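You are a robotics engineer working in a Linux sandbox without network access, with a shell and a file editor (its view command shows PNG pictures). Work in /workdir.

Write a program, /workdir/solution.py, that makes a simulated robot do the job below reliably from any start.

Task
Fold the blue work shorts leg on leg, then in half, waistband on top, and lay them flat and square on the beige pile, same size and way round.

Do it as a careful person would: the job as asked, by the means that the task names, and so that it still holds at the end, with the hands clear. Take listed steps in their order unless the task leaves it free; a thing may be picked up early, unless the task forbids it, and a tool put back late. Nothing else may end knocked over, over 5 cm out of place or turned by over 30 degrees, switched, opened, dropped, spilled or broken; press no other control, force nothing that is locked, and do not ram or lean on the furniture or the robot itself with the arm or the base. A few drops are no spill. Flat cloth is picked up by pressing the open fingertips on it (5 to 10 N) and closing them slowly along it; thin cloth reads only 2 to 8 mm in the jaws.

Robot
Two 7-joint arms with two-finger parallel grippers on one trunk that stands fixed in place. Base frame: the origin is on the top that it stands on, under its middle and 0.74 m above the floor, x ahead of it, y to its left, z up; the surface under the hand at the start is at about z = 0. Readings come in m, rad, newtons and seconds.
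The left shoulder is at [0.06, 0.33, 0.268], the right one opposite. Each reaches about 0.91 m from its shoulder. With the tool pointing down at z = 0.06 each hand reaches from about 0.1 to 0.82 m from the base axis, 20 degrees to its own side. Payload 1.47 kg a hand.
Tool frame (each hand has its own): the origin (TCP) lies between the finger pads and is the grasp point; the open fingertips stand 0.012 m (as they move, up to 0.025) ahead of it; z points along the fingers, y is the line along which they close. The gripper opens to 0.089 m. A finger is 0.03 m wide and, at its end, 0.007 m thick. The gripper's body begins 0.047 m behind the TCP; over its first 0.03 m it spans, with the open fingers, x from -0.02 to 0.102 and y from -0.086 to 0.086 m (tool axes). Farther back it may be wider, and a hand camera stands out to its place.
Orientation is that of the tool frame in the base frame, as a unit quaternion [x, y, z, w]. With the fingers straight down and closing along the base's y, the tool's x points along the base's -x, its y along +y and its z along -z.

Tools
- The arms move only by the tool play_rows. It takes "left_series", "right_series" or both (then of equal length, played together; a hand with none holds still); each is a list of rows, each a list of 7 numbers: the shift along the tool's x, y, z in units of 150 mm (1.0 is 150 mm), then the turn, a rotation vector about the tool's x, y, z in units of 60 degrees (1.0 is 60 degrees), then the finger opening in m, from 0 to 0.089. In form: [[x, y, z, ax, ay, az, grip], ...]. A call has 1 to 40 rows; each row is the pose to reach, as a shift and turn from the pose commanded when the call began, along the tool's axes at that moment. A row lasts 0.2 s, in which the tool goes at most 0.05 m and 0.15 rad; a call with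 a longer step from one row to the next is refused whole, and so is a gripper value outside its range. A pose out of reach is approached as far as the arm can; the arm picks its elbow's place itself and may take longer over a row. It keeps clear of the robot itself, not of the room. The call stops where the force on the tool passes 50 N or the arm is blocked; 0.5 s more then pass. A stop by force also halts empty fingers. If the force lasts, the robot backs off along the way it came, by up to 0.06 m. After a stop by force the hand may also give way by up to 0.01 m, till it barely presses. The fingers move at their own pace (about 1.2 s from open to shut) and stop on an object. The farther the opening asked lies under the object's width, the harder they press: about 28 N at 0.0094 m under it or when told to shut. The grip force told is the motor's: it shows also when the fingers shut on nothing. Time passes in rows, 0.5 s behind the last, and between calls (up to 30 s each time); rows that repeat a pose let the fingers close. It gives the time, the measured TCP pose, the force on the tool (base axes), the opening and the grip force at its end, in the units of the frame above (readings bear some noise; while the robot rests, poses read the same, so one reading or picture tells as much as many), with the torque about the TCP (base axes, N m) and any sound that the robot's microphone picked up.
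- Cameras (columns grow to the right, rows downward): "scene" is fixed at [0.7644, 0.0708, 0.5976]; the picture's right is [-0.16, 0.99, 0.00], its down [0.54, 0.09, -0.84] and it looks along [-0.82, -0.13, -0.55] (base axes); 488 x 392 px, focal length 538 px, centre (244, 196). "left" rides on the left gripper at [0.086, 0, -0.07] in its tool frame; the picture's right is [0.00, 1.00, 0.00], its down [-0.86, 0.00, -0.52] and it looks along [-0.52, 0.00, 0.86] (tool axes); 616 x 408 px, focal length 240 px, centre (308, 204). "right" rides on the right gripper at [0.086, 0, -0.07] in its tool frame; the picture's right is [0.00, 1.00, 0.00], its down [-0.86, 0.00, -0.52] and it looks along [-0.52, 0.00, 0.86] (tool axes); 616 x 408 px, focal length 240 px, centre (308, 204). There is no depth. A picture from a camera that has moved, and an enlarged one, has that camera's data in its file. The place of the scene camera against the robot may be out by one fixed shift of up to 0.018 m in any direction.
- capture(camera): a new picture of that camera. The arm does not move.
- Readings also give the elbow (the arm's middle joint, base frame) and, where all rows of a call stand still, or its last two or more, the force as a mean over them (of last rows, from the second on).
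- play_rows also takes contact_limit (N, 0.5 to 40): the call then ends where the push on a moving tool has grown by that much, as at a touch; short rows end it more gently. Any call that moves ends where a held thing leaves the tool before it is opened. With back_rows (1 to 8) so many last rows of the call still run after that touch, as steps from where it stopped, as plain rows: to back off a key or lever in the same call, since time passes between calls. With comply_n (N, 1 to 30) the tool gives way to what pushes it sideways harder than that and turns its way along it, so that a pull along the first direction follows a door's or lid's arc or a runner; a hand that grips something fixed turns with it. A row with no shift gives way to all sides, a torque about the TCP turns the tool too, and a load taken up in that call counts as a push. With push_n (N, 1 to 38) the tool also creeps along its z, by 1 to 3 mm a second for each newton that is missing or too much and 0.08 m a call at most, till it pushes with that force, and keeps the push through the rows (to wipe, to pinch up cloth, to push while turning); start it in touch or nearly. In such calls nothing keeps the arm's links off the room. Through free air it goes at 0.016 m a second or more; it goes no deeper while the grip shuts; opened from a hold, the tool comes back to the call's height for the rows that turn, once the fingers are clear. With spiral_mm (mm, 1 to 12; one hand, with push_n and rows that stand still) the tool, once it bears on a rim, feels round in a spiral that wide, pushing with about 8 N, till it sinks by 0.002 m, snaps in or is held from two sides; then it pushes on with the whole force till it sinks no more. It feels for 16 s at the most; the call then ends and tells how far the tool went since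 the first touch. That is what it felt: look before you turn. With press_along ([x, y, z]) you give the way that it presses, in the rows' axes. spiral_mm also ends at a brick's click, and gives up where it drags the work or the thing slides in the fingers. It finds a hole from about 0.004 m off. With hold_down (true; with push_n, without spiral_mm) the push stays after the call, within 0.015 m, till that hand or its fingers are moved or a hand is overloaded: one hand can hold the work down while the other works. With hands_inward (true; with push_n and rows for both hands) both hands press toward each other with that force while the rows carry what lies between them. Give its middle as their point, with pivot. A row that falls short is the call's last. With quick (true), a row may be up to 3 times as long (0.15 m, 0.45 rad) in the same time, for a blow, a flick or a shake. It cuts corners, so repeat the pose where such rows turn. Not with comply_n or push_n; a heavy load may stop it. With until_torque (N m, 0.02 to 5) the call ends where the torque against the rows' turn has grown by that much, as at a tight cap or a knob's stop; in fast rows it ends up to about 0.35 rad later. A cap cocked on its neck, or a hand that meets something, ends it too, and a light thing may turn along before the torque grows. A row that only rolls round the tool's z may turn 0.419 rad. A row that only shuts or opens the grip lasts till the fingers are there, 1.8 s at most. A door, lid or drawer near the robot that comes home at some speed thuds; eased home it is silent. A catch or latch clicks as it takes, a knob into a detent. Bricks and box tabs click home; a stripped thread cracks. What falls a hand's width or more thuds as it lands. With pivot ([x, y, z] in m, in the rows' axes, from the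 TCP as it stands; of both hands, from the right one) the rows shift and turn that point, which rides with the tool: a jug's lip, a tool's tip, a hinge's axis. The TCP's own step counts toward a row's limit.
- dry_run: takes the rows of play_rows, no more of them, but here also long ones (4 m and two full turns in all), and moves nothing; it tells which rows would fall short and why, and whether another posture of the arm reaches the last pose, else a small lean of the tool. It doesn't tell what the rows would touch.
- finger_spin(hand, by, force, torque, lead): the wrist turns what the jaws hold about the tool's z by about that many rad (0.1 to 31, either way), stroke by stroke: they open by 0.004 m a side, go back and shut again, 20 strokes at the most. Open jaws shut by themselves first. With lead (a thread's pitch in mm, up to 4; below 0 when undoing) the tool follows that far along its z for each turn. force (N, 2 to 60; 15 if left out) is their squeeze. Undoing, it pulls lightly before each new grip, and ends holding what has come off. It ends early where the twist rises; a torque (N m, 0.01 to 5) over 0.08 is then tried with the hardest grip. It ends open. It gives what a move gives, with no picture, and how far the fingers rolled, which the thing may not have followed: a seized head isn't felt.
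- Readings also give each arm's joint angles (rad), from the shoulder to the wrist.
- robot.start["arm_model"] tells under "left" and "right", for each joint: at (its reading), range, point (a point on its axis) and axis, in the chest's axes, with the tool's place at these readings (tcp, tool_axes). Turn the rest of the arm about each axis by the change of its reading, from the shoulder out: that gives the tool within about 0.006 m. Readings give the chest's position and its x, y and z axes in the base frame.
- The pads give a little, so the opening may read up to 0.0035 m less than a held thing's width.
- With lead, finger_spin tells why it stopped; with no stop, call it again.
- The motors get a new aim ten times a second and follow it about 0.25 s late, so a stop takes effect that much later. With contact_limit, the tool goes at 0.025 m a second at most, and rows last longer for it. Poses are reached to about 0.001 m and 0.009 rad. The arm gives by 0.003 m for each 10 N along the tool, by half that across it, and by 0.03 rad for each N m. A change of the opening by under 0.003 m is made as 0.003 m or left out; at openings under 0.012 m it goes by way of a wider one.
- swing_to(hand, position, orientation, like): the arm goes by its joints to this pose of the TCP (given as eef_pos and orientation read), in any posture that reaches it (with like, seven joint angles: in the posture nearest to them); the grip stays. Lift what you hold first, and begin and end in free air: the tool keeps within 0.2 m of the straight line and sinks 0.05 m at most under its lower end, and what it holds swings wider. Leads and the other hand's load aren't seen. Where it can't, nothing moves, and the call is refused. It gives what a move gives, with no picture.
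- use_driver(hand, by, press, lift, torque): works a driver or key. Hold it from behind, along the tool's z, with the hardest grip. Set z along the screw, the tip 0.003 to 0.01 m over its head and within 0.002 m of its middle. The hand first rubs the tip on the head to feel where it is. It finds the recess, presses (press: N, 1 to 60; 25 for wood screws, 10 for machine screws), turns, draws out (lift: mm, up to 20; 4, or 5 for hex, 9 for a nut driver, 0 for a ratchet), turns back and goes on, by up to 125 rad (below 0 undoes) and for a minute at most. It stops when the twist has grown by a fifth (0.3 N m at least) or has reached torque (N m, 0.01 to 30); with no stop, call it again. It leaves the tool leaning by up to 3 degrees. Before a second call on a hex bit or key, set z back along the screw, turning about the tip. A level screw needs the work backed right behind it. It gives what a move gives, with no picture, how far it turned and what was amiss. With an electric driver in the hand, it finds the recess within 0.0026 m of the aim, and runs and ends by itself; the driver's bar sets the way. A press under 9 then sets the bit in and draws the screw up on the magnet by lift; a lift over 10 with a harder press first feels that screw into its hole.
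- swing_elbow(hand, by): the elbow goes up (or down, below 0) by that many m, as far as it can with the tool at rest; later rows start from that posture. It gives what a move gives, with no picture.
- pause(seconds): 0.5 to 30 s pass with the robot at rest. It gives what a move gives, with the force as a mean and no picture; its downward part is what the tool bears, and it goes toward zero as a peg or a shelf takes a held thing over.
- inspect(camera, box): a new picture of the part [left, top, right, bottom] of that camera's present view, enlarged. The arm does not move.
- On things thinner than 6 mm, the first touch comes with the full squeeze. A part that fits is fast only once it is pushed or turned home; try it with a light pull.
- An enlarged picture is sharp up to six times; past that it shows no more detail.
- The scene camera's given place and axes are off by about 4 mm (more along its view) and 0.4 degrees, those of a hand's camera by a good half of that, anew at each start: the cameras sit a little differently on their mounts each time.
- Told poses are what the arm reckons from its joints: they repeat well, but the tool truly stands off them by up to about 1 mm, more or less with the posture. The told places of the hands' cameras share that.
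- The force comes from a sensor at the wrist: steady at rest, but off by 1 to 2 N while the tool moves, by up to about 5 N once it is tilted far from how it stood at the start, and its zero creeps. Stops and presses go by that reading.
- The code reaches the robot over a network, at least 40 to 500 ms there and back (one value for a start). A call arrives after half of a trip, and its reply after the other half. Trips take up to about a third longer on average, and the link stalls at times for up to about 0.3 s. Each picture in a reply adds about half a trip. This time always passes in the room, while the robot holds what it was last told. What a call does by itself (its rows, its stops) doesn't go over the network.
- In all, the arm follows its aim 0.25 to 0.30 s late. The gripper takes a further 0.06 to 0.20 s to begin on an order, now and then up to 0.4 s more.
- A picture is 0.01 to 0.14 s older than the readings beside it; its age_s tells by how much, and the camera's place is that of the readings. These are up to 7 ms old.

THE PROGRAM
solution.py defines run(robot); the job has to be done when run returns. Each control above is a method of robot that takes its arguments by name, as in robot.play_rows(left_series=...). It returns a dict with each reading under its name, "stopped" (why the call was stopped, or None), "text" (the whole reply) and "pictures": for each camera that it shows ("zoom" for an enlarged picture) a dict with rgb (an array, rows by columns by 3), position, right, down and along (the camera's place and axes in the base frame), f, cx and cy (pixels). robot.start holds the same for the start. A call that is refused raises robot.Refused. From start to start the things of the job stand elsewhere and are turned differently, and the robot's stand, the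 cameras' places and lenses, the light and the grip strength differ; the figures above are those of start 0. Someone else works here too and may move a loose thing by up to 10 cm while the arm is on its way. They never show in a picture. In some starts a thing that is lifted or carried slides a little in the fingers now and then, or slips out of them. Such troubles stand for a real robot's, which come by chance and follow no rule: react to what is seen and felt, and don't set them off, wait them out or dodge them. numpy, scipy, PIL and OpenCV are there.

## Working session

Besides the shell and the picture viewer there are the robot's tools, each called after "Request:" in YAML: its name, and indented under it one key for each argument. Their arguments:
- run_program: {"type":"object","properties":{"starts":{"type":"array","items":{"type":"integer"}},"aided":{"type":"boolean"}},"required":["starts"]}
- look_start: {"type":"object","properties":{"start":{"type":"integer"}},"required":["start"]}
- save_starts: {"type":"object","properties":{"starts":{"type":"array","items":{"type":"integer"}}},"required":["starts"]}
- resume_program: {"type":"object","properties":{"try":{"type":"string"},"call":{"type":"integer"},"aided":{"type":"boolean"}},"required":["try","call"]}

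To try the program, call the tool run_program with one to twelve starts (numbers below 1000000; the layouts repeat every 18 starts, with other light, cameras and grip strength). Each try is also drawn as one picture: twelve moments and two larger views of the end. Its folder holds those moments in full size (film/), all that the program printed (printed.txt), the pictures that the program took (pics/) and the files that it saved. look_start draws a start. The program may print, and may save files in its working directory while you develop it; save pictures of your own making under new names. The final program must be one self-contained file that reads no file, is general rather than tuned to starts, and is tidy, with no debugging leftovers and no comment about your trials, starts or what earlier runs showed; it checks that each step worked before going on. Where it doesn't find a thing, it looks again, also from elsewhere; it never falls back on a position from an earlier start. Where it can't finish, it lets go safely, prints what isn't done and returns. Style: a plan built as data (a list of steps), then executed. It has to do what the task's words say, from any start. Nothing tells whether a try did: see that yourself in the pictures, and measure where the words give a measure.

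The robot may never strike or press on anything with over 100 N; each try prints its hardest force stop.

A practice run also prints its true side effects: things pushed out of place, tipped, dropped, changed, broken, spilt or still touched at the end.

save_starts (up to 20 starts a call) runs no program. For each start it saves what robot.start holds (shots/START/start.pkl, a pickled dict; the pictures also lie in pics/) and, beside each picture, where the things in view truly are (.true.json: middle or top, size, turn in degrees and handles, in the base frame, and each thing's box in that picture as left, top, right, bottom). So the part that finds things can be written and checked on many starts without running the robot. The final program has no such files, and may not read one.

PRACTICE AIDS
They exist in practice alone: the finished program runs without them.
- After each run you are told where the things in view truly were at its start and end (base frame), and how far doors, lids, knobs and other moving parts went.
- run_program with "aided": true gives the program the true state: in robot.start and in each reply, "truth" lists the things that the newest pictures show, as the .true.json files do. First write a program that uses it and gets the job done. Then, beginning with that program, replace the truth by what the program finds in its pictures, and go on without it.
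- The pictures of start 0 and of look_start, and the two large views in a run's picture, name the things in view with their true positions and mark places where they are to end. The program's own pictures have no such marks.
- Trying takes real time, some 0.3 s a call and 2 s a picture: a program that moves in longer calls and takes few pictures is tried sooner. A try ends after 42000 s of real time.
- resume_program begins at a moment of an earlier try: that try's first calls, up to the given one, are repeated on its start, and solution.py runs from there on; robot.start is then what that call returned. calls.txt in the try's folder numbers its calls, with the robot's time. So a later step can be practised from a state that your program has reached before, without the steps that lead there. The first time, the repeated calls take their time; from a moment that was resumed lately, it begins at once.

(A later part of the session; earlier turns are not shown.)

```bash
cd /workdir; cat dev/job.py
```

```text
from see import *

TIPS = 0.025
CAMERA = np.array([0.086, 0.0, -0.07])
WAIST = SEAM[0, 1]
FLAT = np.r_[SEAM, [(LENGTH, 0.045), (CROTCH, 0.0), (LENGTH, -0.045)], SEAM[::-1] * [1, -1]]


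def handed(origin, angle):
    """A Frame whose second coordinate counts toward the left hand's side."""
    return Frame(origin, angle, 1.0 if math.cos(angle) > 0 else -1.0)


def inward(mask, tip):
    points = GRID[mask]
    near = points[np.linalg.norm(points - tip, axis=1) < 0.06]
    return unit((near if len(near) else points).mean(0) - tip)


class Job:
    def __init__(self, robot):
        self.rig = Rig(robot)
        self.arm = self.rig.arm
        self.held = set()
        self.picks = 0

    def note(self, *a):
        pass

    # ------------------------------------------------------------ looking
    def view_pose(self, xy, height, pitch=0.28):
        pose = np.r_[xy, height, pitch, 0.0, 0.0]
        pose[:3] -= matrix(pose) @ CAMERA
        return pose

    def look_round(self):
        rig = self.rig
        order = sorted(HANDS, key=lambda h: SIDE[h] * rig.where(h)[1])
        rig.swing_both({h: self.view_pose([0.43, 0.16 * SIDE[h]], 0.57, 0.3) for h in order})
        pictures = {h: rig.picture(h) for h in HANDS}
        self.tone = {h: table_tone(p) for h, p in pictures.items()}
        self.table = find_table(pictures, self.tone)
        fits = [fit_outline(pile_mask(p, self.tone[h], self.table), FOLDED, (1.0, -1.0)) for h, p in pictures.items()]
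        self.pile, misfit = min(fits, key=lambda fit: fit[1])
        if misfit > 0.012:
            raise Trouble("the beige pile is not in view")
        middle = self.pile_box().middle
        self.near = "left" if middle[1] > 0 else "right"
        self.free = OTHER[self.near]
        k = int(np.argmax(self.table.size))
        along = [self.table.axis, left_of(self.table.axis)][k]
        along = along * np.sign(along @ (middle - self.table.middle))
        limit = along @ self.table.middle + self.table.size[k] / 2 - 0.08
        rig.fence = {h: (along, limit) for h in HANDS if limit - along @ self.arm[h].shoulder[:2] < 0.2}
        points = GRID[::8, ::8].reshape(-1, 2)
        points = points[(points[:, 0] > 0.3) & (abs(points[:, 1]) < 0.31)]
        room = np.minimum(self.table.inside(points), -self.pile_box().inside(points))
        self.spot = points[room > room.max() - 0.02].mean(0) + [0.04, 0.0]
        self.mask = cloth_mask(pictures[self.free], self.tone[self.free], self.table, 0.03)
        self.note("round", self.table.middle, self.table.size, self.pile.origin, self.pile.angle, self.pile.side, self.spot, rig.fence)
        rig.swing_both({self.near: self.pile_view()})

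    def pile_box(self):
        return Box(self.pile.at((FOLD / 2, 0.147)), self.pile.axis, (FOLD, 0.295))

    def pile_view(self):
        return self.view_pose(self.pile_box().middle + [0.06, -0.03 * SIDE[self.near]], 0.47, 0.22)

    def survey(self, about=None):
        """Lifts the empty hands and looks down on the shorts with one and on the pile with the other."""
        rig, near, free = self.rig, self.near, self.free
        about = self.spot if about is None else about
        goals = {near: self.pile_view(), free: self.view_pose([np.clip(about[0] + 0.02, 0.35, 0.5), np.clip(about[1], -0.3, 0.3)], 0.68)}
        goals[free][1] -= SIDE[near] * max(0.3 - SIDE[near] * (goals[near][1] - goals[free][1]), 0)
        low = {h: [np.r_[p[:2], 0.14, p[3:]]] for h in HANDS if (p := rig.where(h))[2] < 0.13}
        if low:
            rig.move(low, 0.22)
        rig.swing_both(goals)
        self.pictures = {h: rig.picture(h) for h in (free, near)}
        pile, misfit = fit_outline(pile_mask(self.pictures[near], self.tone[near], self.table), FOLDED, (self.pile.side,))
        if misfit < 0.008:
            self.pile = pile
        ground = np.interp(self.pile_box().inside(GRID), [-0.06, 0.0], [0.0, PILE_TOP])
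        self.mask = cloth_mask(self.pictures[free], self.tone[free], self.table, ground + 0.008)
        self.note("survey", self.mask.sum() * CELL ** 2, self.pile.origin, self.pile.angle, misfit)

    def find_hips(self):
        hips, misfit = fit_outline(self.mask, HIPS)
        self.note("hips", misfit, hips and (hips.origin, hips.angle))
        if misfit > 0.008 or abs(hips.axis[0]) < 0.4:
            raise Trouble("the waistband does not lie flat")
        return handed(hips.origin, hips.angle)

    # ------------------------------------------------------------ grasping
    def reach(self, hand, point):
        return np.linalg.norm(np.asarray(point)[..., :2] - self.arm[hand].shoulder[:2], axis=-1)

    def closing_yaw(self, hand, point, direction):
        bearing = self.arm[hand].bearing(point)
        return bearing + wrap(2 * (heading(direction) + math.pi / 2 - bearing)) / 2

    def floor(self, point):
        return PILE_TOP if self.pile_box().inside(point) > -0.03 else 0.0

    def pinch(self, spots, width=0.05, above=0.008, force=6):
        """Presses open fingertips on the cloth and closes them along it. spots: hand -> (point, way to close)."""
        rig, ways = self.rig, {}
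        for hand, (point, direction) in spots.items():
            rig.grip[hand] = width
            yaw = self.closing_yaw(hand, point, direction)
            ways[hand] = [self.arm[hand].pose([*point, z + self.floor(point)], yaw) for z in (0.1, TIPS + above)]
        rig.move({h: w[:1] for h, w in ways.items()}, 0.45)
        rig.move({h: w[1:] for h, w in ways.items()}, 0.15)
        widths = width * np.array([1, 1, 0.67, 0.33, 0])
        rig.play({h: [rig.where(h)] * len(widths) for h in spots}, {h: widths for h in spots}, push_n=force)
        self.note("pinch", {h: (rig.read(h, "eef_pos"), 1000 * rig.read(h, "width")) for h in spots})
        if any(rig.read(h, "width") < 0.001 for h in spots):
            self.release(spots)
            raise Trouble("the pinch caught nothing")
        self.held |= set(spots)

    def check_hold(self):
        if any(self.rig.read(h, "width") < 0.001 for h in self.held):
            raise Trouble("the cloth slipped out")

    def release(self, hands, width=0.05, sweep=None):
        """Opens the fingers; a sweep (hand -> shift) strokes flat what stood up between them."""
        self.held -= set(hands)
        self.rig.set_grips({h: width for h in hands})
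        if sweep:
            self.rig.move({h: [self.rig.where(h) + np.r_[shift, 0, 0, 0, 0]] for h, shift in sweep.items()}, 0.1)

    # ------------------------------------------------------------ unfolding in the air
    def hang_pose(self, hand, height=0.86, yaw=None):
        shoulder = self.arm[hand].shoulder[:2]
        out = self.spot - shoulder
        return self.arm[hand].pose([*(shoulder + unit(out) * np.clip(np.linalg.norm(out), 0.36, 0.6)), height], yaw)

    def side_pose(self, hand, point, lean=1.35):
        return np.r_[point[:2], max(point[2], 0.17), 0.0, -SIDE[hand] * lean, SIDE[hand] * math.pi / 2]

    def pick_up(self):
        """Lifts the heap by a broad outlying lobe; each further time another lobe is favoured."""
        rig = self.rig
        if self.mask.sum() * CELL ** 2 < 0.01:
            raise Trouble("the blue shorts are not in view")
        depth = depth_map(self.mask)
        inner = min(0.036, 0.6 * depth.max()) if self.picks == 0 else 0.02
        points = GRID[depth > inner]
        out = points - GRID[self.mask].mean(0)
        score = np.linalg.norm(out, axis=1) + 0.3 * min(self.picks, 1) * out @ toward(2.4 * self.picks)
        score -= 5 * np.maximum(0.05 - self.table.inside(points), 0)
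        scores = {h: score - 5 * np.maximum(abs(self.reach(h, points) - 0.44) - 0.26, 0) - 0.15 * (h == self.near) for h in HANDS}
        hand = max(HANDS, key=lambda h: scores[h].max())
        point = points[scores[hand].argmax()]
        self.picks += 1
        self.make_room(hand, point)
        rig.swing_both({hand: self.arm[hand].pose([*point, 0.2])})
        self.pinch({hand: (point, left_of(point - self.arm[hand].shoulder[:2]))}, above=0.015)
        self.hoist(hand, 0.8)

    def make_room(self, hand, point):
        """Takes the other hand aside if it is near a point that this one has to reach."""
        other = OTHER[hand]
        pose = self.rig.where(other)
        if SIDE[other] * (pose[1] - point[1]) < 0.24:
            y = np.clip(point[1] + 0.3 * SIDE[other], -0.55, 0.55)
            self.rig.move({other: [self.arm[other].pose([0.42, y, np.clip(pose[2], 0.2, 0.3)])]}, 0.4)

    def hoist(self, hand, height):
        up, top = self.rig.where(hand), self.hang_pose(hand, height)
        up[2] = min(up[2] + 0.1, height)
        self.make_room(hand, top)
        self.rig.move({hand: [up, self.arm[hand].pose([*top[:2], max(0.5, up[2])]), top]}, 0.3, ease=True)
        self.check_hold()

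    def find_tip(self, hand, height):
        """The lowest point of the hanging cloth, carved out of side views of the free hand's camera."""
        rig, top = self.rig, self.rig.where(OTHER[hand])
        axis = top[:2] + 0.02 * top[3:5]
        voxels = np.stack(np.meshgrid(*(np.arange(c - 0.17, c + 0.17, 0.005) for c in axis),
                                      np.arange(0.08, top[2] - 0.25, 0.005), indexing="ij"), -1).astype(np.float32)
        seen, empty = np.zeros(voxels.shape[:3], int), np.zeros(voxels.shape[:3], bool)

        def carve():
            picture = rig.picture(hand)
            state = np.pad(silhouette(picture, self.tone[hand]), 1)
            pixels = np.rint(project(picture, voxels)).astype(int) + 1
            state = state[np.clip(pixels[..., 1], 0, len(state) - 1), np.clip(pixels[..., 0], 0, state.shape[1] - 1)]
            seen[state > 0] += 1
            empty[state < 0] = True

        def lowest():
            solid = largest((seen >= 2) & ~empty)
            if solid.sum() < 100:
                return None
            bottom = np.flatnonzero(solid.any((0, 1)))[0]
            labels = ndi.label(solid[..., bottom:bottom + 6])[0]
            tip = labels == np.bincount(labels[..., 0][labels[..., 0] > 0]).argmax()
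            return np.r_[voxels[..., bottom:bottom + 6, :][tip].mean(0)[:2], voxels[0, 0, bottom, 2]]

        rig.grip[hand] = OPEN
        for shift in (0.19, -0.06):
            rig.move({hand: [self.side_pose(hand, [axis[0] + shift, axis[1] + 0.25 * SIDE[hand], height], 1.25)]}, 0.4)
            carve()
        tip = lowest()
        self.note("tip1", tip)
        if tip is None:
            return None
        rig.move({hand: [self.side_pose(hand, [tip[0], axis[1] + 0.25 * SIDE[hand], tip[2] + 0.03]),
                         self.side_pose(hand, tip + [0.0, 0.14 * SIDE[hand], 0.02])]}, 0.3)
        carve()
        return lowest()

    def take_lowest(self, hand, height):
        """Brings the jaws up round the lowest point of the hanging cloth and shuts them. Tells whether they hold."""
        rig, side = self.rig, SIDE[hand]
        tip = self.find_tip(hand, height)
        self.note("tip2", tip)
        if tip is None:
            return False
        rig.move({hand: [self.side_pose(hand, tip + [0.0, y * side, z]) for y, z in ((0.08, -0.025), (-0.008, -0.025), (-0.008, 0.026))]}, 0.15)
        rig.set_grips({hand: 0.0})
        self.note("took", 1000 * rig.read(hand, "width"))
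        if rig.read(hand, "width") > 0.001:
            self.held.add(hand)
            return True
        rig.grip[hand] = OPEN
        rig.move({hand: [self.side_pose(hand, tip + [0.0, 0.22 * side, 0.03])]}, 0.3)
        return False

    def hand_over(self, hand):
        """hand holds the lowest corner: it goes up while the other comes down and lets go."""
        rig, other = self.rig, OTHER[hand]
        top, low, high = self.hang_pose(hand), rig.where(hand), rig.where(other)
        middle = (low[:3] + high[:3]) / 2
        aside = np.array([0.0, 0.14 * SIDE[hand], 0.0])
        rig.move({hand: [self.side_pose(hand, middle + aside), top],
                  other: [self.arm[other].pose(middle - aside), self.side_pose(other, top[:3] - 1.5 * aside - [0, 0, 0.25], 0.6)]}, 0.3, ease=True)
        self.check_hold()
        self.release([other], OPEN)

    def span(self):
        return np.linalg.norm(self.rig.where("left")[:3] - self.rig.where("right")[:3])

    def hang_by_hems(self):
        """Takes the lowest corner again and again until the hands hold the two corners that are farthest apart."""
        if not self.held:
            self.pick_up()
        drop, misses = 0.4, 0
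        for _ in range(7):
            self.check_hold()
            holder, = self.held
            if self.take_lowest(OTHER[holder], self.rig.where(holder)[2] - drop):
                self.note("span", self.span())
                if self.span() > 0.605:
                    return
                self.hand_over(OTHER[holder])
                drop = 0.53
            else:
                misses += 1
                top = self.rig.where(holder)
                top[5] = self.arm[holder].bearing(top) + (1.1, -1.1, 0.0)[misses % 3 - 1]
                self.rig.move({holder: [top]}, 0.15, ease=True)
        raise Trouble("the hem corners were not found")

    # ------------------------------------------------------------ laying out
    def place(self, about, half, body, spots):
        """Where to lay cloth held 2 * half wide so that it trails roughly along the heading about: on the table, off
        the pile and the robot, and with the spots (place on the cloth, hands, need for bare table) in reach."""
        best, pile = (-np.inf, None), self.pile_box()
        origins = GRID[::6, ::6].reshape(-1, 2)
        origins = origins[(origins[:, 0] > 0.1) & (origins[:, 0] < 0.66) & (abs(origins[:, 1]) < 0.4)]
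        for turn in np.radians(np.arange(-50, 51, 10)):
            turned = handed(np.zeros(2), about + turn)
            cloth = origins[:, None] + turned.at(body)
            posts = np.min([np.linalg.norm(cloth - c, axis=-1) - r for c, r in POSTS], axis=0)
            score = (0.7 * (self.table.inside(cloth) > 0) - 3.0 * (pile.inside(cloth) > -0.01) - 8.0 * (posts < 0.02)).mean(1)
            track = [((along, SIDE[h] * half), [h], 0.0) for h in HANDS for along in (0.0, 0.15)]
            for local, hands, weight in spots + track:
                point = origins + turned.at(local)
                on_pile = pile.inside(point)
                score -= weight * (np.maximum(0.05 - self.table.inside(point), 0) + np.maximum(0.06 - abs(on_pile), 0.04 * (on_pile > 0)))
                for hand in hands:
                    out = self.reach(hand, point)
                    nearest = np.interp(SIDE[hand] * point[:, 1], [-0.12, 0.05], [0.21, 0.12])
                    score -= 10 * (np.maximum(0.18 - out, 0) + np.maximum(out - (0.68 if weight else 0.76), 0) + np.maximum(nearest - point[:, 0], 0))
                    score -= np.maximum(0.22 - out, 0)
            for hand in HANDS:
                score -= 2 * np.maximum(self.reach(hand, origins + turned.at((0.38, SIDE[hand] * half))) - 0.7, 0)
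            score -= 0.2 * abs(turn)
            if score.max() > best[0]:
                best = (score.max(), handed(origins[score.argmax()], about + turn))
        self.note("place", best[0], best[1].origin, best[1].angle)
        return best[1]

    def pair(self, frame, along, half, height):
        """Poses for both hands on a level line across a handed Frame, each turned to that line as in self.turns."""
        return {h: self.arm[h].pose([*frame.at((along, SIDE[h] * half)), height], heading(frame.across) + self.turns[h]) for h in HANDS}

    def keep_turns(self):
        line = heading(self.rig.where("left")[:2] - self.rig.where("right")[:2])
        self.turns = {h: self.rig.where(h)[5] - line for h in HANDS}

    def move_pairs(self, pairs, speed, **options):
        self.rig.move({h: [p[h] for p in pairs] for h in HANDS}, speed, **options)
        self.check_hold()

    def lift(self, goal):
        """Lifts what both hands have pinched to a pair of poses."""
        up = {h: self.rig.where(h) + [0, 0, 0.08, 0, 0, 0] for h in HANDS}
        via = {h: self.arm[h].pose([*(goal[h][:2] + up[h][:2]) / 2, 0.65 * goal[h][2]], (goal[h][5] + up[h][5]) / 2) for h in HANDS}
        self.move_pairs([up, via, goal], 0.25, ease=True)

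    def tension(self, frame):
        return (self.rig.read("right", "wrist_force") - self.rig.read("left", "wrist_force"))[:2] @ frame.across / 2

    def stretch(self, frame, along, half, height, most):
        """Parts the hands until the cloth between them is taut; gives half their distance."""
        while half < most and self.tension(frame) < 2.5:
            half += 0.01
            self.move_pairs([self.pair(frame, along, half, height)], 0.1)
            self.note("stretch", half, self.tension(frame))
        return half - 0.002 * max(self.tension(frame) - 2.5, 0)

    def lay(self, frame, half, depth, sweep):
        """Draws the cloth that hangs depth deep between the hands onto the table, so that it trails along frame."""
        start = depth + 0.08
        while not all(0.17 < self.reach(h, p := frame.at((start, SIDE[h] * half))) < 0.74 and p[0] > 0.15 for h in HANDS) and start > 0.25:
            start -= 0.01
        end = max(self.floor(frame.at((0, s * half))) for s in (-1, 1)) + TIPS + 0.012
        self.move_pairs([self.pair(frame, start, half, depth + 0.05)], 0.25, ease=True)
        self.move_pairs([self.pair(frame, along, half, z) for along, z in
                         ((start - 0.04, min(start - 0.1, depth)), (0.12, 0.05 + end), (0, end))], 0.2, ease=True)
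        self.release(HANDS, sweep={h: -sweep * frame.axis for h in HANDS} if sweep else None)

    def spread_by_hems(self):
        rig = self.rig
        body = fill(np.array([(0, 0.32), (0.36, 0.17), (0.36, -0.17), (0, -0.32)]))
        frame = self.place(0.0, 0.32, body, [((0.35, s * 0.17), [h], 8) for h, s in SIDE.items()] + [((0, s * 0.3), [], 1) for s in (-1, 1)])
        half = self.span() / 2 - 0.03
        self.turns = {h: 0.8 * SIDE[h] - math.pi / 2 for h in HANDS}
        goal = self.pair(frame, 0.24, half - 0.02, 0.46)
        via = {h: (goal[h] + rig.where(h)) / 2 for h in HANDS}
        for h in HANDS:
            via[h][2] = 0.75 * goal[h][2] + 0.25 * rig.where(h)[2]
        self.move_pairs([via, goal, self.pair(frame, 0.24, half, 0.46)], 0.3, ease=True)
        half = self.stretch(frame, 0.24, half, 0.46, 0.37)
        self.lay(frame, half - 0.003, 0.38, 0.0)
        self.survey(frame.at((0.2, 0)))
        self.find_hips()

    def lay_by_waist(self):
        hips = self.find_hips()
        ways = {h: unit(hips.axis - self.diagonal * SIDE[h] * hips.across) for h in HANDS}
        self.pinch({h: (hips.at((0.018, SIDE[h] * (WAIST - 0.018))), ways[h]) for h in HANDS}, self.waist_width)
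        self.keep_turns()
        seams = np.sign(self.pile.across[1])
        mover, other = ("right", "left") if seams > 0 else ("left", "right")
        spots = [((0.02, -0.17), [mover], 8), ((0.02, 0.17), [mover], 4), ((0.25, -0.26), [mover], 4), ((0.43, 0.26), [mover], 0),
                 ((0.25, 0.0), [mover], 8), ((0.26, 0.27), [other], 12)]
        frame = self.place(0.0 if self.pile.axis[0] > 0 else math.pi, 0.17, fill(FLAT), [((s, w * seams), h, k) for (s, w), h, k in spots])
        half, height = self.span() / 2 - 0.012, LENGTH + 0.07
        self.lift(self.pair(frame, 0.2, half, height))
        half = self.stretch(frame, 0.2, half, height, 0.22)
        self.note("hang")
        self.lay(frame, half, LENGTH, self.sweep)
        self.survey(frame.at((0.15, 0)))
        hips = self.find_hips()
        body = hips.at(fill(FLAT))
        covered = lookup(depth_map(self.mask), body[self.table.inside(body) > 0.02]) > -0.015
        self.note("covered", covered.mean())
        if covered.mean() < 0.95:
            raise Trouble("the legs do not lie flat")
        self.shorts = Frame(hips.origin, hips.angle, self.pile.side)
        self.mover = mover

    # ------------------------------------------------------------ folding
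    def turn_over(self, tip, way, goal, goal_way):
        """Pinches the corner at tip and takes it over in an arc to goal; the ways point from the corner into the cloth."""
        rig, hand = self.rig, self.mover
        self.make_room(hand, goal)
        self.pinch({hand: (tip + 0.018 * way, way)}, self.page_width)
        start, end = rig.where(hand), goal + 0.024 * goal_way
        turn = wrap(2 * (heading(goal_way) - heading(way))) / 2
        if abs(start[5] + turn - self.arm[hand].bearing(end)) > 2.2:
            turn -= math.copysign(math.pi, turn)
        radius = np.linalg.norm(end - start[:2]) / 2
        path = []
        for share in np.linspace(0, 1, 9)[1:]:
            point = start[:2] + (end - start[:2]) * (1 - math.cos(math.pi * share)) / 2
            path.append(self.arm[hand].pose([*point, TIPS + 0.018 + 0.85 * radius * math.sin(math.pi * share)], start[5] + share * turn))
        rig.move({hand: path}, 0.15, ease=True)
        self.check_hold()
        self.release([hand], sweep={hand: -self.sweep * goal_way} if self.sweep else None)
        self.survey(self.shorts.at((0.15, 0)))

    def fold_legs(self):
        shorts = self.shorts
        self.turn_over(shorts.at((0.018, -WAIST)), shorts.across, shorts.at((0.018, WAIST)), -shorts.across)
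        points = GRID[self.mask]
        tip = points[np.argmin(shorts.local(points) @ [0.15, 1.0])]
        self.note("hem", shorts.local(tip))
        self.turn_over(tip, inward(self.mask, tip), shorts.at(SEAM[-1]), -unit(shorts.axis + shorts.across))
        strip, misfit = fit_outline(self.mask, STRIP, (shorts.side,), shorts)
        self.note("strip", misfit, shorts.local(strip.origin), strip.angle - shorts.angle)
        if misfit > self.strip_limit:
            raise Trouble("the legs do not lie on each other")
        self.shorts = strip

    def fold_onto_pile(self):
        """Lifts the shorts at the line of the fold, so that both halves hang together, and lays them on the pile."""
        rig, shorts, pile = self.rig, self.shorts, self.pile
        line = FOLD - 0.017
        local = shorts.local(GRID[self.mask])
        edges = np.percentile(local[abs(local[:, 0] - line) < 0.015, 1], [0.5, 99.5])
        self.note("edges", edges)
        ends = dict(zip((self.mover, OTHER[self.mover]), edges + [self.fold_inset, -self.fold_inset]))
        way = shorts.axis if self.fold_along else shorts.across
        self.pinch({h: (shorts.at((line, w)), way) for h, w in ends.items()}, self.fold_width, 0.012, self.fold_force)
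        self.keep_turns()
        half = self.span() / 2
        here = handed(shorts.at((line, edges.mean())), shorts.angle)
        there = handed(pile.at((0.0, np.ptp(edges) / 2)), pile.angle)
        top = PILE_TOP + TIPS
        self.move_pairs([self.pair(here, 0.0, half, top + line + 0.04)], 0.15, ease=True)
        self.note("hang", self.tension(here))
        self.move_pairs([self.pair(there, -0.025, half, top + line + 0.03)], 0.15, ease=True)
        self.note("hang", self.tension(there))
        self.move_pairs([self.pair(there, s, half, top + h) for s, h in
                         ((0.02, line - 0.03), (line - 0.04, 0.06), (line, 0.018))], 0.12, ease=True)
        self.release(HANDS, sweep={h: self.fold_sweep * SIDE[h] * there.across for h in HANDS} if self.fold_sweep else None)
        self.survey()
        self.check_result()

    def check_result(self):
        mask = cloth_mask(self.pictures[self.near], self.tone[self.near], self.table, PILE_TOP + 0.012)
        local = self.pile.local(GRID[mask])
        self.note("result", np.percentile(local, [0.2, 99.8], axis=0).T.ravel(), mask.sum() * CELL ** 2, fit_outline(mask, FOLDED, (self.pile.side,), self.pile)[1])

    # ------------------------------------------------------------ after trouble
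    def recover(self):
        """Gets from any state to one from which a step of the plan can begin, and gives that step."""
        rig = self.rig
        lost = {h for h in self.held if rig.read(h, "width") < 0.001}
        if len(self.held - lost) == 2:
            lost = {min(HANDS, key=lambda h: rig.where(h)[2] - 0.1 * (h == self.near))}
        if lost:
            self.release(lost, OPEN)
        if self.held:
            self.hoist(*self.held, 0.86)
            return Job.hang_by_hems
        self.survey()
        try:
            self.find_hips()
        except Trouble:
            return Job.hang_by_hems
        return Job.lay_by_waist


PLAN = [
    ("unfold the shorts in the air", Job.hang_by_hems),
    ("spread them with the waistband flat", Job.spread_by_hems),
    ("lay them flat by the waistband", Job.lay_by_waist),
    ("fold leg on leg", Job.fold_legs),
    ("fold in half and lay them on the pile", Job.fold_onto_pile),
]
```

```bash
cd /workdir; cat dev/exp.py dev/variants.py dev/dbg.py; cat dev/tops.py dev/zoom.py; ls runs
```

```text
from job import *
from dbg import *
VAR = {}
BASE = dict(diagonal=0.0, waist_width=0.05, sweep=0.04, page_width=0.05, strip_limit=0.03, fold_inset=0.019, fold_along=False, fold_width=0.05, fold_force=8, fold_sweep=0.0)
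exec(open("/workdir/dev/variants.py").read())
class Dev(Job):
    def note(self, *a):
        self.spy.log(*a)
        if a[0] == "hang": self.rig.picture("scene")
        if a[0] == "survey": self.save()
    def save(self):
        d = {k: v for k, v in self.__dict__.items() if k not in ("rig", "arm", "spy", "pictures")}
        d["rig"] = {k: v for k, v in self.rig.__dict__.items() if k != "robot"}
        if getattr(self.spy, "n", None): pickle.dump(d, open(f"state{self.spy.n:03d}.pk", "wb"))
def run(robot, dry=False):
    spy = robot if dry == "mock" else Spy(robot)
    try: main(spy)
    except Exception: spy.log(traceback.format_exc()); print(traceback.format_exc())
def main(spy):
    job = Dev(spy); job.spy = spy
    job.__dict__.update(BASE); job.__dict__.update(VAR.get(START, {})); spy.log("variant", VAR.get(START, {}))
    def tag(t): spy.tag = t; spy.log("==", t)
    tag("round"); job.look_round()
    steps = [s for _, s in PLAN]; k = 0
    while k < len(steps):
        try:
            if k < 0:
                tag("recover"); k = steps.index(job.recover())
            tag(["hang", "wide", "waist", "legs", "pile"][k]); steps[k](job); k += 1
        except Trouble as e:
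            spy.log("TROUBLE", e)
            if spy.last["t"] > LIMIT: break
            k = -1
    spy.log("end", spy.truth)
LIMIT = 140
VAR = {129: {},
       130: dict(fold_along=True, fold_inset=0.014),
       133: dict(fold_width=0.065, fold_inset=0.026, fold_sweep=0.04),
       127: dict(sweep=0.0, fold_along=True, fold_inset=0.02, fold_width=0.07),
       140: dict(page_width=0.04, waist_width=0.04, fold_width=0.04, fold_inset=0.014, fold_sweep=0.03),
       126: dict(fold_sweep=0.04)}
"""logging wrapper for practice runs"""
import os, pickle, sys, json, traceback
import numpy as np, cv2
START = int(os.getcwd().split("start")[-1].split("_")[0]) if "start" in os.getcwd() else -1
np.set_printoptions(precision=3, suppress=True, linewidth=220)
class Spy:
    def __init__(s, robot):
        s.robot, s.start, s.Refused = robot, robot.start, robot.Refused
        s.truth = robot.start.get("truth"); s.n = 0; s.tag = ""; s.last = robot.start; s.f = open("log.txt", "w")
    def log(s, *a):
        print(f"[{s.n} t{s.last['t']}]", *a, file=s.f, flush=True)
    def blue(s):
        b = [t for t in s.truth or [] if "blue" in t["name"]]
        return b[0] if b else None
    def __getattr__(s, name):
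        fn = getattr(s.robot, name)
        def call(**kw):
            s.n += 1
            r = fn(**kw)
            if r.get("truth") and name in ("capture", "inspect"): s.truth = r["truth"]
            if "t" in r:
                s.last = r
                hs = [h for h in ("left", "right") if h + "_series" in kw or kw.get("hand") == h]
                rows = len(kw.get("left_series") or kw.get("right_series") or [])
                s.log("  .", name, rows or kw.get("by", ""), *(f"{h[0]} p{np.array(r[h+'_eef_pos'])} F{r[h+'_wrist_force']} w{r[h+'_width']} q{np.round(r[h+'_joint angles'],2)}" for h in hs), r["stopped"] or "")
                odd = [l for l in r["text"].split("\n") if ":" not in l[:24] or "sound" in l[:24]]
                if odd: s.log("  ..", " | ".join(odd)[:400])
            for cam, p in (r.get("pictures") or {}).items():
                n = f"s{s.n:03d}_{cam}_{s.tag}"
                cv2.imwrite(n + ".png", np.ascontiguousarray(np.asarray(p["rgb"])[..., ::-1]))
                pickle.dump(dict(p, truth=r.get("truth"), last={k: v for k, v in s.last.items() if k not in ("pictures", "text")}), open(n + ".pkl", "wb"))
                b = s.blue() if r.get("truth") else None
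                s.log("pic", n, b and {k: b[k] for k in ("own_corners", "neck", "lies_open", "top_z")})
            return r
        return call
import sys, glob, os
sys.path.insert(0, "/workdir/dev")
from base import *
# usage: tops.py run pattern [res] [starts]: top views (one row a start) with true corners marked
res = float(sys.argv[3]) if len(sys.argv) > 3 else 0.0025
X, Y = (0.0, 0.72), eval(os.environ.get("YR", "(-0.55, 0.4)"))
rows = []
for d in sorted(glob.glob(f"/workdir/runs/{sys.argv[1]}*"), key=lambda d: int(d.split("start")[-1].split("_")[0])):
    if len(sys.argv) > 4 and d.split("start")[-1] not in sys.argv[4].split(","): continue
    row = []
    for f in sorted(sum((glob.glob(f"{d}/s*{p}*.pkl") for p in sys.argv[2].split(",")), [])):
        p = pickle.load(open(f, "rb"))
        im = np.clip(ortho(p, 0.01, X, Y, res) * 1.3, 0, 255).astype(np.uint8)
        for t in p.get("truth") or []:
            if "blue" in t["name"]:
                for c, n in zip(t["own_corners"] + [t["neck"]], ["H", "H", "W", "W", "N"]):
                    q = (int((Y[1] - c[1]) / res), int((X[1] - c[0]) / res))
                    cv2.circle(im, q, 2, (255, 0, 0), -1); cv2.putText(im, n, (q[0] + 3, q[1]), 0, 0.4, (255, 255, 0), 1)
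        cv2.putText(im, d.split("start")[-1] + " " + os.path.basename(f)[:-4], (4, 16), 0, 0.5, (255, 0, 0), 2)
        row.append(im)
    if row: rows.append(row)
cols = int(os.environ.get("COLS", 0))
if cols:
    al = sum(rows, []); rows = [al[i:i + cols] for i in range(0, len(al), cols)]
n = max(map(len, rows))
save("/tmp/m.png", np.vstack([np.hstack(r + [0 * r[0]] * (n - len(r))) for r in rows]))
import sys,glob,pickle,json; sys.path.insert(0,'/workdir/dev')
from see import *
# usage: zoom.py height half cols file... : top views about the cloth, in the pile's true frame when it lies on the pile
z,half,cols=float(sys.argv[1]),float(sys.argv[2]),int(sys.argv[3]); ims=[]; N=int(min(650,1950/cols))
for f in sum((sorted(glob.glob('/workdir/runs/'+g+'*.pkl')) for g in sys.argv[4:]),[]):
    p=pickle.load(open(f,'rb')); d=f.rsplit('/',1)[0]
    truth=list(p.get('truth') or [])
    for g in sorted(glob.glob(d+'/s*.pkl'))[::-1]:
        if any('beige' in t['name'] for t in truth) and any('blue' in t['name'] for t in truth): break
        if g<=f or z>0.02: truth+=pickle.load(open(g,'rb')).get('truth') or []
    P=[t for t in truth if 'beige' in t['name'] and t['centre'][2]>0.02]; B=[t for t in truth if 'blue' in t['name']]
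    if z>0.02 and not P: P=[t for g in glob.glob(f"/workdir/shots/{int(d.split('start')[1].split('_')[0])%18}/pics/*.true.json") for t in json.load(open(g))['things'] if 'beige' in t['name'] and t['centre'][2]>0.02]
    if z>0.02: F=Frame(P[0]['centre'][:2],math.radians(P[0]['yaw']-90))
    elif B: F=Frame(B[0]['centre'][:2],0.0)
    else:
        W=colours(p)[0]; m=largest(from_above(p,W,z)<-0.45); F=Frame(GRID[m].mean(0),0.0)
    r=2*half/N; u=half-r*np.arange(N); W=F.at(np.stack(np.meshgrid(u,u,indexing='ij'),-1))
    px=project(p,np.dstack([W,np.full(W.shape[:2],z)])).astype(np.float32)
    im=cv2.remap(np.asarray(p['rgb']),px,None,cv2.INTER_CUBIC); im=np.clip(im*(210/np.percentile(im[...,2],90)),0,255).astype(np.uint8)
    pix=lambda q:((half-F.local(np.array(q)))/r)[...,::-1].astype(np.int32)
    if z>0.02: cv2.polylines(im,[pix(F.at(np.array([[1,1],[1,-1],[-1,-1],[-1,1]])*[0.139,0.1585]))],True,(255,0,0),1)
    if B:
        for c,n in zip(B[0]['own_corners']+[B[0]['neck']],'HHWWN'): cv2.circle(im,tuple(map(int,pix(c))),2,(255,0,0),-1); cv2.putText(im,n,tuple(map(int,pix(c))),0,0.5,(255,255,0),1)
        if z>0.02: cv2.polylines(im,[pix(B[0]['corners'])],True,(0,255,0),1); print(f,'corners',np.round(F.local(np.array(B[0]['corners'])),3).tolist(),'top',B[0]['top_z'],'open',B[0]['lies_open'],[k for k in B[0]])
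    cv2.putText(im,f.split('runs/')[1][:-4],(4,16),0,0.5,(255,0,0),2); ims.append(im)
ims+=[0*ims[0]]*(-len(ims)%cols)
cv2.imwrite('/tmp/m.png',np.vstack([np.hstack(ims[i:i+cols]) for i in range(0,len(ims),cols)])[...,::-1])
002_start1
003_start3
004_start3
005_start3
006_start0
006_start14
006_start3
007_start3
008_start0
008_start1
008_start10
008_start11
008_start14
008_start2
008_start4
008_start5
008_start6
008_start7
008_start8
008_start9
009_start1
009_start10
009_start16
009_start3
009_start4
009_start5
010_start1
010_start19
010_start37
010_start55
010_start73
010_start91
011_start110
011_start21
011_start43
011_start55
011_start76
011_start90
012_start126
012_start127
012_start129
012_start130
012_start133
012_start140
```

```bash
cd /workdir; for s in 126 127 129 130 133 140; do echo "=== $s"; grep -v "\]   \.\|\] pic\|tip1\|survey\|stretch\|\] end" runs/012_start$s/log.txt | cut -c1-260; done; nproc; free -g
```

```text
=== 126
[0 t0.0] variant {'fold_sweep': 0.04}
[0 t0.0] == round
[4 t7.7] round [ 0.296 -0.165] [0.698 1.11 ] [ 0.457 -0.238] 3.1010109430756607 1.0 [0.36 0.08] {}
[5 t10.8] == hang
[10 t20.2] pinch {'left': (array([ 0.335, -0.13 ,  0.03 ]), np.float64(0.0))}
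[11 t22.8] TROUBLE the pinch caught nothing
[11 t22.8] == recover
[16 t27.7] hips 0.06393697992676846 (array([ 0.207, -0.128]), np.float64(1.0086837641028241))
[16 t27.7] == hang
[20 t36.3] pinch {'left': (array([0.257, 0.114, 0.04 ]), np.float64(6.7))}
[27 t47.2] tip2 [0.389 0.012 0.305]
[29 t56.0] took 4.8
[29 t56.0] span 0.4715535282446734
[37 t70.1] tip2 [0.358 0.1   0.35 ]
[39 t78.3] took 3.2
[39 t78.3] span 0.4848676004849159
[47 t92.1] tip2 [ 0.37  -0.055  0.24 ]
[49 t96.7] took 0.0
[57 t106.2] tip2 [ 0.365 -0.02   0.24 ]
[59 t114.5] took 4.0
[59 t114.5] span 0.6016037566372072
[67 t129.1] tip2 [0.404 0.054 0.2  ]
[69 t135.1] took 2.4
[69 t135.1] span 0.6361407077054572
[69 t135.1] == wide
[69 t135.1] place 0.5972588170401937 [0.235 0.12 ] 0.0
[82 t160.3] hips 0.02005890946710356 (array([0.544, 0.112]), np.float64(2.96201798351478))
[82 t160.3] TROUBLE the waistband does not lie flat
=== 127
[0 t0.0] variant {'sweep': 0.0, 'fold_along': True, 'fold_inset': 0.02, 'fold_width': 0.07}
[0 t0.0] == round
[4 t8.5] round [0.251 0.12 ] [0.698 1.095] [0.229 0.224] -0.10050853236091939 1.0 [ 0.34 -0.11] {}
[5 t12.9] == hang
[9 t26.8] pinch {'right': (array([0.33 , 0.079, 0.032]), np.float64(6.7))}
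[16 t40.0] tip2 [ 0.373 -0.039  0.265]
[18 t49.4] took 3.6
[18 t49.4] span 0.5090207657846584
[26 t66.2] tip2 [ 0.305 -0.164  0.195]
[28 t73.5] took 3.6
[28 t73.5] span 0.641819928017197
[28 t73.5] == wide
[28 t73.5] place 0.5800875114295999 [ 0.19  -0.165] 0.0
[40 t100.1] hips 0.002169448350033635 (array([ 0.511, -0.159]), np.float64(-3.082177747202074))
[40 t100.1] == waist
[40 t100.1] hips 0.002169448350033635 (array([ 0.511, -0.159]), np.float64(-3.082177747202074))
[43 t111.9] pinch {'left': (array([0.483, 0.006, 0.029]), np.float64(9.5)), 'right': (array([ 0.504, -0.329,  0.027]), np.float64(4.8))}
[43 t111.9] place 0.5114390949458695 [ 0.22 -0.18] 0.3490658503988659
[47 t121.0] hang
[56 t138.5] hips 0.0029930514583437692 (array([ 0.184, -0.195]), np.float64(0.3335401015503052))
[56 t138.5] covered 1.0
[56 t138.5] == legs
[59 t153.6] pinch {'right': (array([ 0.256, -0.348,  0.029]), np.float64(7.6))}
[65 t165.6] hem [ 0.214 -0.257]
[69 t182.2] pinch {'right': (array([ 0.466, -0.35 ,  0.026]), np.float64(3.9))}
[76 t199.1] strip 0.0027785618312434336 [-0.008  0.006] -0.04622755268948486
[76 t199.1] == pile
[76 t199.1] edges [0.011 0.266]
[79 t214.0] pinch {'right': (array([ 0.407, -0.091,  0.03 ]), np.float64(7.3)), 'left': (array([0.346, 0.114, 0.03 ]), np.float64(7.6))}
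[80 t217.7] hang -5.28767172053264
[82 t222.7] hang -1.6307873526241952
[90 t239.0] result [ 0.011  0.273 -0.012  0.295] 0.07206875 0.0067213123043150585
=== 129
[0 t0.0] variant {}
[0 t0.0] == round
[4 t7.3] round [ 0.251 -0.086] [0.698 1.103] [0.231 0.035] 0.1365150995152251 1.0 [ 0.34 -0.27] {'left': (array([-0.,  1.]), np.float64(0.3850000000000125))}
[5 t10.6] == hang
[9 t20.2] pinch {'right': (array([ 0.251, -0.099,  0.033]), np.float64(10.0))}
[19 t36.6] tip2 [ 0.398 -0.221  0.24 ]
[21 t43.6] took 3.2
[21 t43.6] span 0.5339558127785483
[30 t60.0] tip2 [ 0.336 -0.313  0.375]
[32 t66.3] took 0.0
[41 t80.7] tip2 [ 0.317 -0.291  0.35 ]
[43 t90.2] took 4.8
[43 t90.2] span 0.48807165457543217
[52 t107.2] tip2 [ 0.328 -0.325  0.19 ]
[54 t116.7] took 3.2
[54 t116.7] span 0.6541516032235952
[54 t116.7] == wide
[54 t116.7] place 0.7000000000000002 [ 0.145 -0.285] 0.0
[66 t140.1] hips 0.020546125373923106 (array([ 0.322, -0.267]), np.float64(-2.891659572716705))
[66 t140.1] TROUBLE the waistband does not lie flat
=== 130
[0 t0.0] variant {'fold_along': True, 'fold_inset': 0.014}
[0 t0.0] == round
[4 t7.5] round [0.251 0.019] [0.698 1.103] [0.185 0.12 ] -0.22354648517118036 1.0 [ 0.34 -0.22] {'left': (array([-0.,  1.]), np.float64(0.49000000000001337))}
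[5 t10.7] == hang
[9 t23.9] pinch {'right': (array([ 0.27 , -0.087,  0.031]), np.float64(4.4))}
[17 t36.5] tip2 [ 0.364 -0.145  0.255]
[20 t47.1] took 4.0
[20 t47.1] span 0.5187623058781353
[28 t62.4] tip2 [ 0.353 -0.309  0.325]
[30 t68.6] took 0.0
[39 t82.1] tip2 [ 0.354 -0.26   0.31 ]
[41 t89.0] took 5.6
[41 t89.0] span 0.5267960895830568
[51 t108.5] tip2 [ 0.303 -0.208  0.185]
[54 t115.2] took 2.4
[54 t115.2] span 0.6553590008537306
[54 t115.2] == wide
[54 t115.2] place 0.6473933374453471 [ 0.145 -0.21 ] 0.0
[68 t143.9] hips 0.01897161264677421 (array([ 0.303, -0.136]), np.float64(-2.807465873184828))
[68 t143.9] TROUBLE the waistband does not lie flat
=== 133
[0 t0.0] variant {'fold_width': 0.065, 'fold_inset': 0.026, 'fold_sweep': 0.04}
[0 t0.0] == round
[4 t5.4] round [ 0.203 -0.131] [0.705 1.103] [ 0.232 -0.026] 0.24440714954308795 1.0 [ 0.34 -0.28] {'left': (array([-0.,  1.]), np.float64(0.3400000000000121))}
[5 t8.1] == hang
[11 t23.2] pinch {'right': (array([ 0.211, -0.104,  0.034]), np.float64(3.2))}
[19 t34.9] tip2 [ 0.406 -0.228  0.275]
[21 t43.0] took 3.7
[21 t43.0] span 0.4974980803983067
[30 t58.7] tip2 [ 0.291 -0.243  0.18 ]
[32 t64.5] took 2.1
[32 t64.5] span 0.6545242623463243
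[32 t64.5] == wide
[32 t64.5] place 0.7000000000000002 [ 0.145 -0.315] 0.0
[45 t88.3] hips 0.008602971398234963 (array([ 0.514, -0.306]), np.float64(-3.139671913926784))
[45 t88.3] TROUBLE the waistband does not lie flat
[45 t88.3] == recover
[47 t88.3] hips 0.00839641276560295 (array([ 0.513, -0.31 ]), np.float64(3.126325039043465))
[47 t88.3] == hang
[53 t104.4] pinch {'right': (array([ 0.133, -0.014,  0.03 ]), np.float64(3.9))}
[62 t120.9] tip2 [ 0.388 -0.37   0.12 ]
[64 t125.0] took 1.6
[64 t125.0] span 0.6386356864441574
[64 t125.0] == wide
[64 t125.0] place 0.7000000000000002 [ 0.145 -0.315] 0.0
[77 t149.1] hips 0.02675811010702004 (array([ 0.386, -0.103]), np.float64(-2.040817358830304))
[77 t149.1] TROUBLE the waistband does not lie flat
=== 140
[0 t0.0] variant {'page_width': 0.04, 'waist_width': 0.04, 'fold_width': 0.04, 'fold_inset': 0.014, 'fold_sweep': 0.03}
[0 t0.0] == round
[4 t7.5] round [0.271 0.119] [0.69  1.103] [0.307 0.344] -0.879825036047567 1.0 [ 0.347 -0.01 ] {}
[5 t10.9] == hang
[9 t18.5] pinch {'right': (array([0.211, 0.055, 0.034]), np.float64(5.6))}
[16 t29.1] tip2 [0.368 0.047 0.265]
[18 t37.7] took 4.4
[18 t37.7] span 0.50671565004448
[26 t52.0] tip2 [ 0.353 -0.021  0.19 ]
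[28 t60.6] took 3.2
[28 t60.6] span 0.6437382930974357
[28 t60.6] == wide
[28 t60.6] place -0.26294792707855347 [0.145 0.18 ] 0.0
[40 t81.9] hips 0.002440977152936544 (array([0.487, 0.196]), np.float64(-3.056180808777783))
[40 t81.9] == waist
[40 t81.9] hips 0.002440977152936544 (array([0.487, 0.196]), np.float64(-3.056180808777783))
[43 t89.9] pinch {'left': (array([0.455, 0.363, 0.06 ]), np.float64(3.2)), 'right': (array([0.485, 0.028, 0.03 ]), np.float64(3.2))}
[43 t89.9] place 0.3057186591395751 [0.235 0.06 ] -0.6981317007977318
[46 t96.8] hang
[56 t113.0] hips 0.002311016890631067 (array([0.228, 0.068]), np.float64(-0.758649804529508))
[56 t113.0] covered 1.0
[56 t113.0] == legs
[60 t122.8] pinch {'right': (array([ 0.126, -0.064,  0.029]), np.float64(4.8))}
[68 t135.8] hem [ 0.222 -0.231]
[71 t147.0] pinch {'right': (array([ 0.244, -0.241,  0.029]), np.float64(2.8))}
[79 t162.4] strip 0.0028525150255023527 [-0.004  0.019] -0.06861127637348341
[79 t162.4] == pile
[79 t162.4] edges [0.005 0.267]
[82 t175.5] pinch {'right': (array([ 0.427, -0.084,  0.031]), np.float64(8.0)), 'left': (array([0.591, 0.066, 0.029]), np.float64(3.6))}
[83 t178.7] hang 8.255730643394697
[85 t183.2] hang 4.463216040092243
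[94 t196.7] result [-0.018  0.278 -0.094  0.279] 0.08344375 0.010548203517513233
2
               total        used        free      shared  buff/cache   available
Mem:               3           0           3           0           0           3
Swap:              0           0           0
```

```bash
cd /workdir; YR="(-0.7,0.6)" COLS=6 python3 dev/tops.py 012 "t_round,t_wide,t_recover" 0.004; cat dev/mockrun.py; cat runs/012_start127/printed.txt | tail -30
```

```text
"""runs exp.py on the kinematic stand-in, with ideal outcomes"""
import sys, glob, json, pickle
sys.path.insert(0, "/workdir/dev"); sys.path.insert(0, "/tmp")
import exp, job as J
from exp import *
from kin import Mock
from t2 import report
TABLES = {0: (0.29, -0.175, 0), 1: (0.25, 0.11, 0), 16: (0.25, 0.11, 0), 2: (0.265, 0.115, -45), 14: (0.265, 0.115, -45), 7: (0.2, -0.13, 0), 11: (0.2, -0.13, 0), 4: (0.25, 0.015, 0), 5: (0.25, 0.015, 0), 10: (0.25, 0.015, 0)}
def setup(layout):
    m = Mock(layout); m.last = {"t": 0}; m.truth = None
    m.log = lambda *a: (print("   ", *a) if a[0] in ("round", "place", "TROUBLE") or "Traceback" in str(a[0]) else None)
    th = [t for f in glob.glob(f"/workdir/shots/{layout if layout != 12 else 3}/pics/*.true.json") for t in json.load(open(f))["things"]]
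    pile = [t for t in th if "beige" in t["name"] and t["centre"][2] > 0.02][0]; heap = [t for t in th if "blue" in t["name"]][0]
    x, y, a = TABLES.get(layout, (0.25, -0.085, 0))
    J.table_tone = lambda p: (0, 150)
    J.find_table = lambda *k: Box([x, y], toward(math.radians(a)), [0.7, 1.1])
    table = J.find_table()
    Rig.picture = lambda s, c: None
    def paint(P):
        im = np.zeros(GRID.shape[:2], np.uint8); cv2.fillPoly(im, [((P - GRID[0, 0]) / CELL)[:, ::-1].astype(np.int32)], 1); return (im > 0) & (table.inside(GRID) > 0.004)
    ang = math.radians(pile["yaw"] - 90); PF = Frame(Frame(pile["centre"][:2], ang).at((-0.135, -0.154)), ang)
    J.pile_mask = lambda *k: paint(PF.at(FOLDED))
    state = {"n": 0}
    place = Job.place
    def pl(s, *k): state["frame"] = place(s, *k); state["job"] = s; return state["frame"]
    Dev.place = pl
    def shape():
        t = m.tag
        if t in ("round", "recover"): return np.array(heap["centre"][:2]) + [[0.1, 0.1], [0.1, -0.1], [-0.1, -0.1], [-0.1, 0.1]]
        f = state["frame"]
        if t == "wide": return f.at(np.r_[[0.36, 0] - SEAM[:6] * [1, -1], [(0, 0.32), (0.07, 0), (0, -0.32)], [0.36, 0] - SEAM[5::-1]])
        if t == "waist": return f.at(FLAT - [0.018, 0])
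        if t == "pile": return PF.at(FOLDED)
        f = state["job"].shorts; state["n"] += 1
        if state["n"] == 1: return f.at(np.r_[FLAT[:9], [(0.44, -0.1), (0.25, -0.25), (0.12, 0.0), (0, 0)]])
        return f.at(np.r_[FLAT[:9], [(0, 0)]])
    J.cloth_mask = lambda *k: paint(shape())
    def find_tip(s, hand, height):
        top = s.rig.where(OTHER[hand]); axis = top[:2]; tip = np.r_[axis + [0.04, 0.04], top[2] - (0.57 if top[2] < 0.83 else 0.66)]
        for shift in (0.19, -0.06): s.rig.move({hand: [s.side_pose(hand, [axis[0] + shift, axis[1] + 0.25 * SIDE[hand], height], 1.25)]}, 0.4)
        s.rig.move({hand: [s.side_pose(hand, [tip[0], axis[1] + 0.25 * SIDE[hand], tip[2] + 0.02], 1.4), s.side_pose(hand, tip + [0.0, 0.14 * SIDE[hand], 0.0])]}, 0.3)
        return tip
    Dev.find_tip = find_tip
    Dev.tension = lambda s, f: 3.0 * (s.span() > (0.63 if m.tag == "wide" else 0.34))
    return m
def detail(m):
    import os
    h = os.environ.get("H")
    if not h: return
    arm = Arm(m.start, h); last = None
    for tag, t, q, err in m.trace[::int(os.environ.get("S", 3))]:
        if h not in err or tag not in os.environ.get("T", tag): continue
        tcp, tool, P, A = arm.forward(q[h]); L = arm.links(q[h]); hi = L[L[:, 2] > 0.535]
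        print(f"{tag} {t:5.1f} tcp{np.round(tcp,2)} el{np.round(P[3],2)} wr{np.round(P[4],2)} y{(hi[:,1]*SIDE[h]).max() if len(hi) else 0:5.2f} sw{arm.swivel(q[h]):5.2f} q{np.round(q[h],1)} e{err[h][0]:.3f}")
if __name__ == "__main__":
    for layout in map(int, sys.argv[1:]):
        print("LAYOUT", layout); m = setup(layout); exp.START = layout + 18; exp.run(m, "mock"); report(m); detail(m); print(getattr(m, "swings", []))
```

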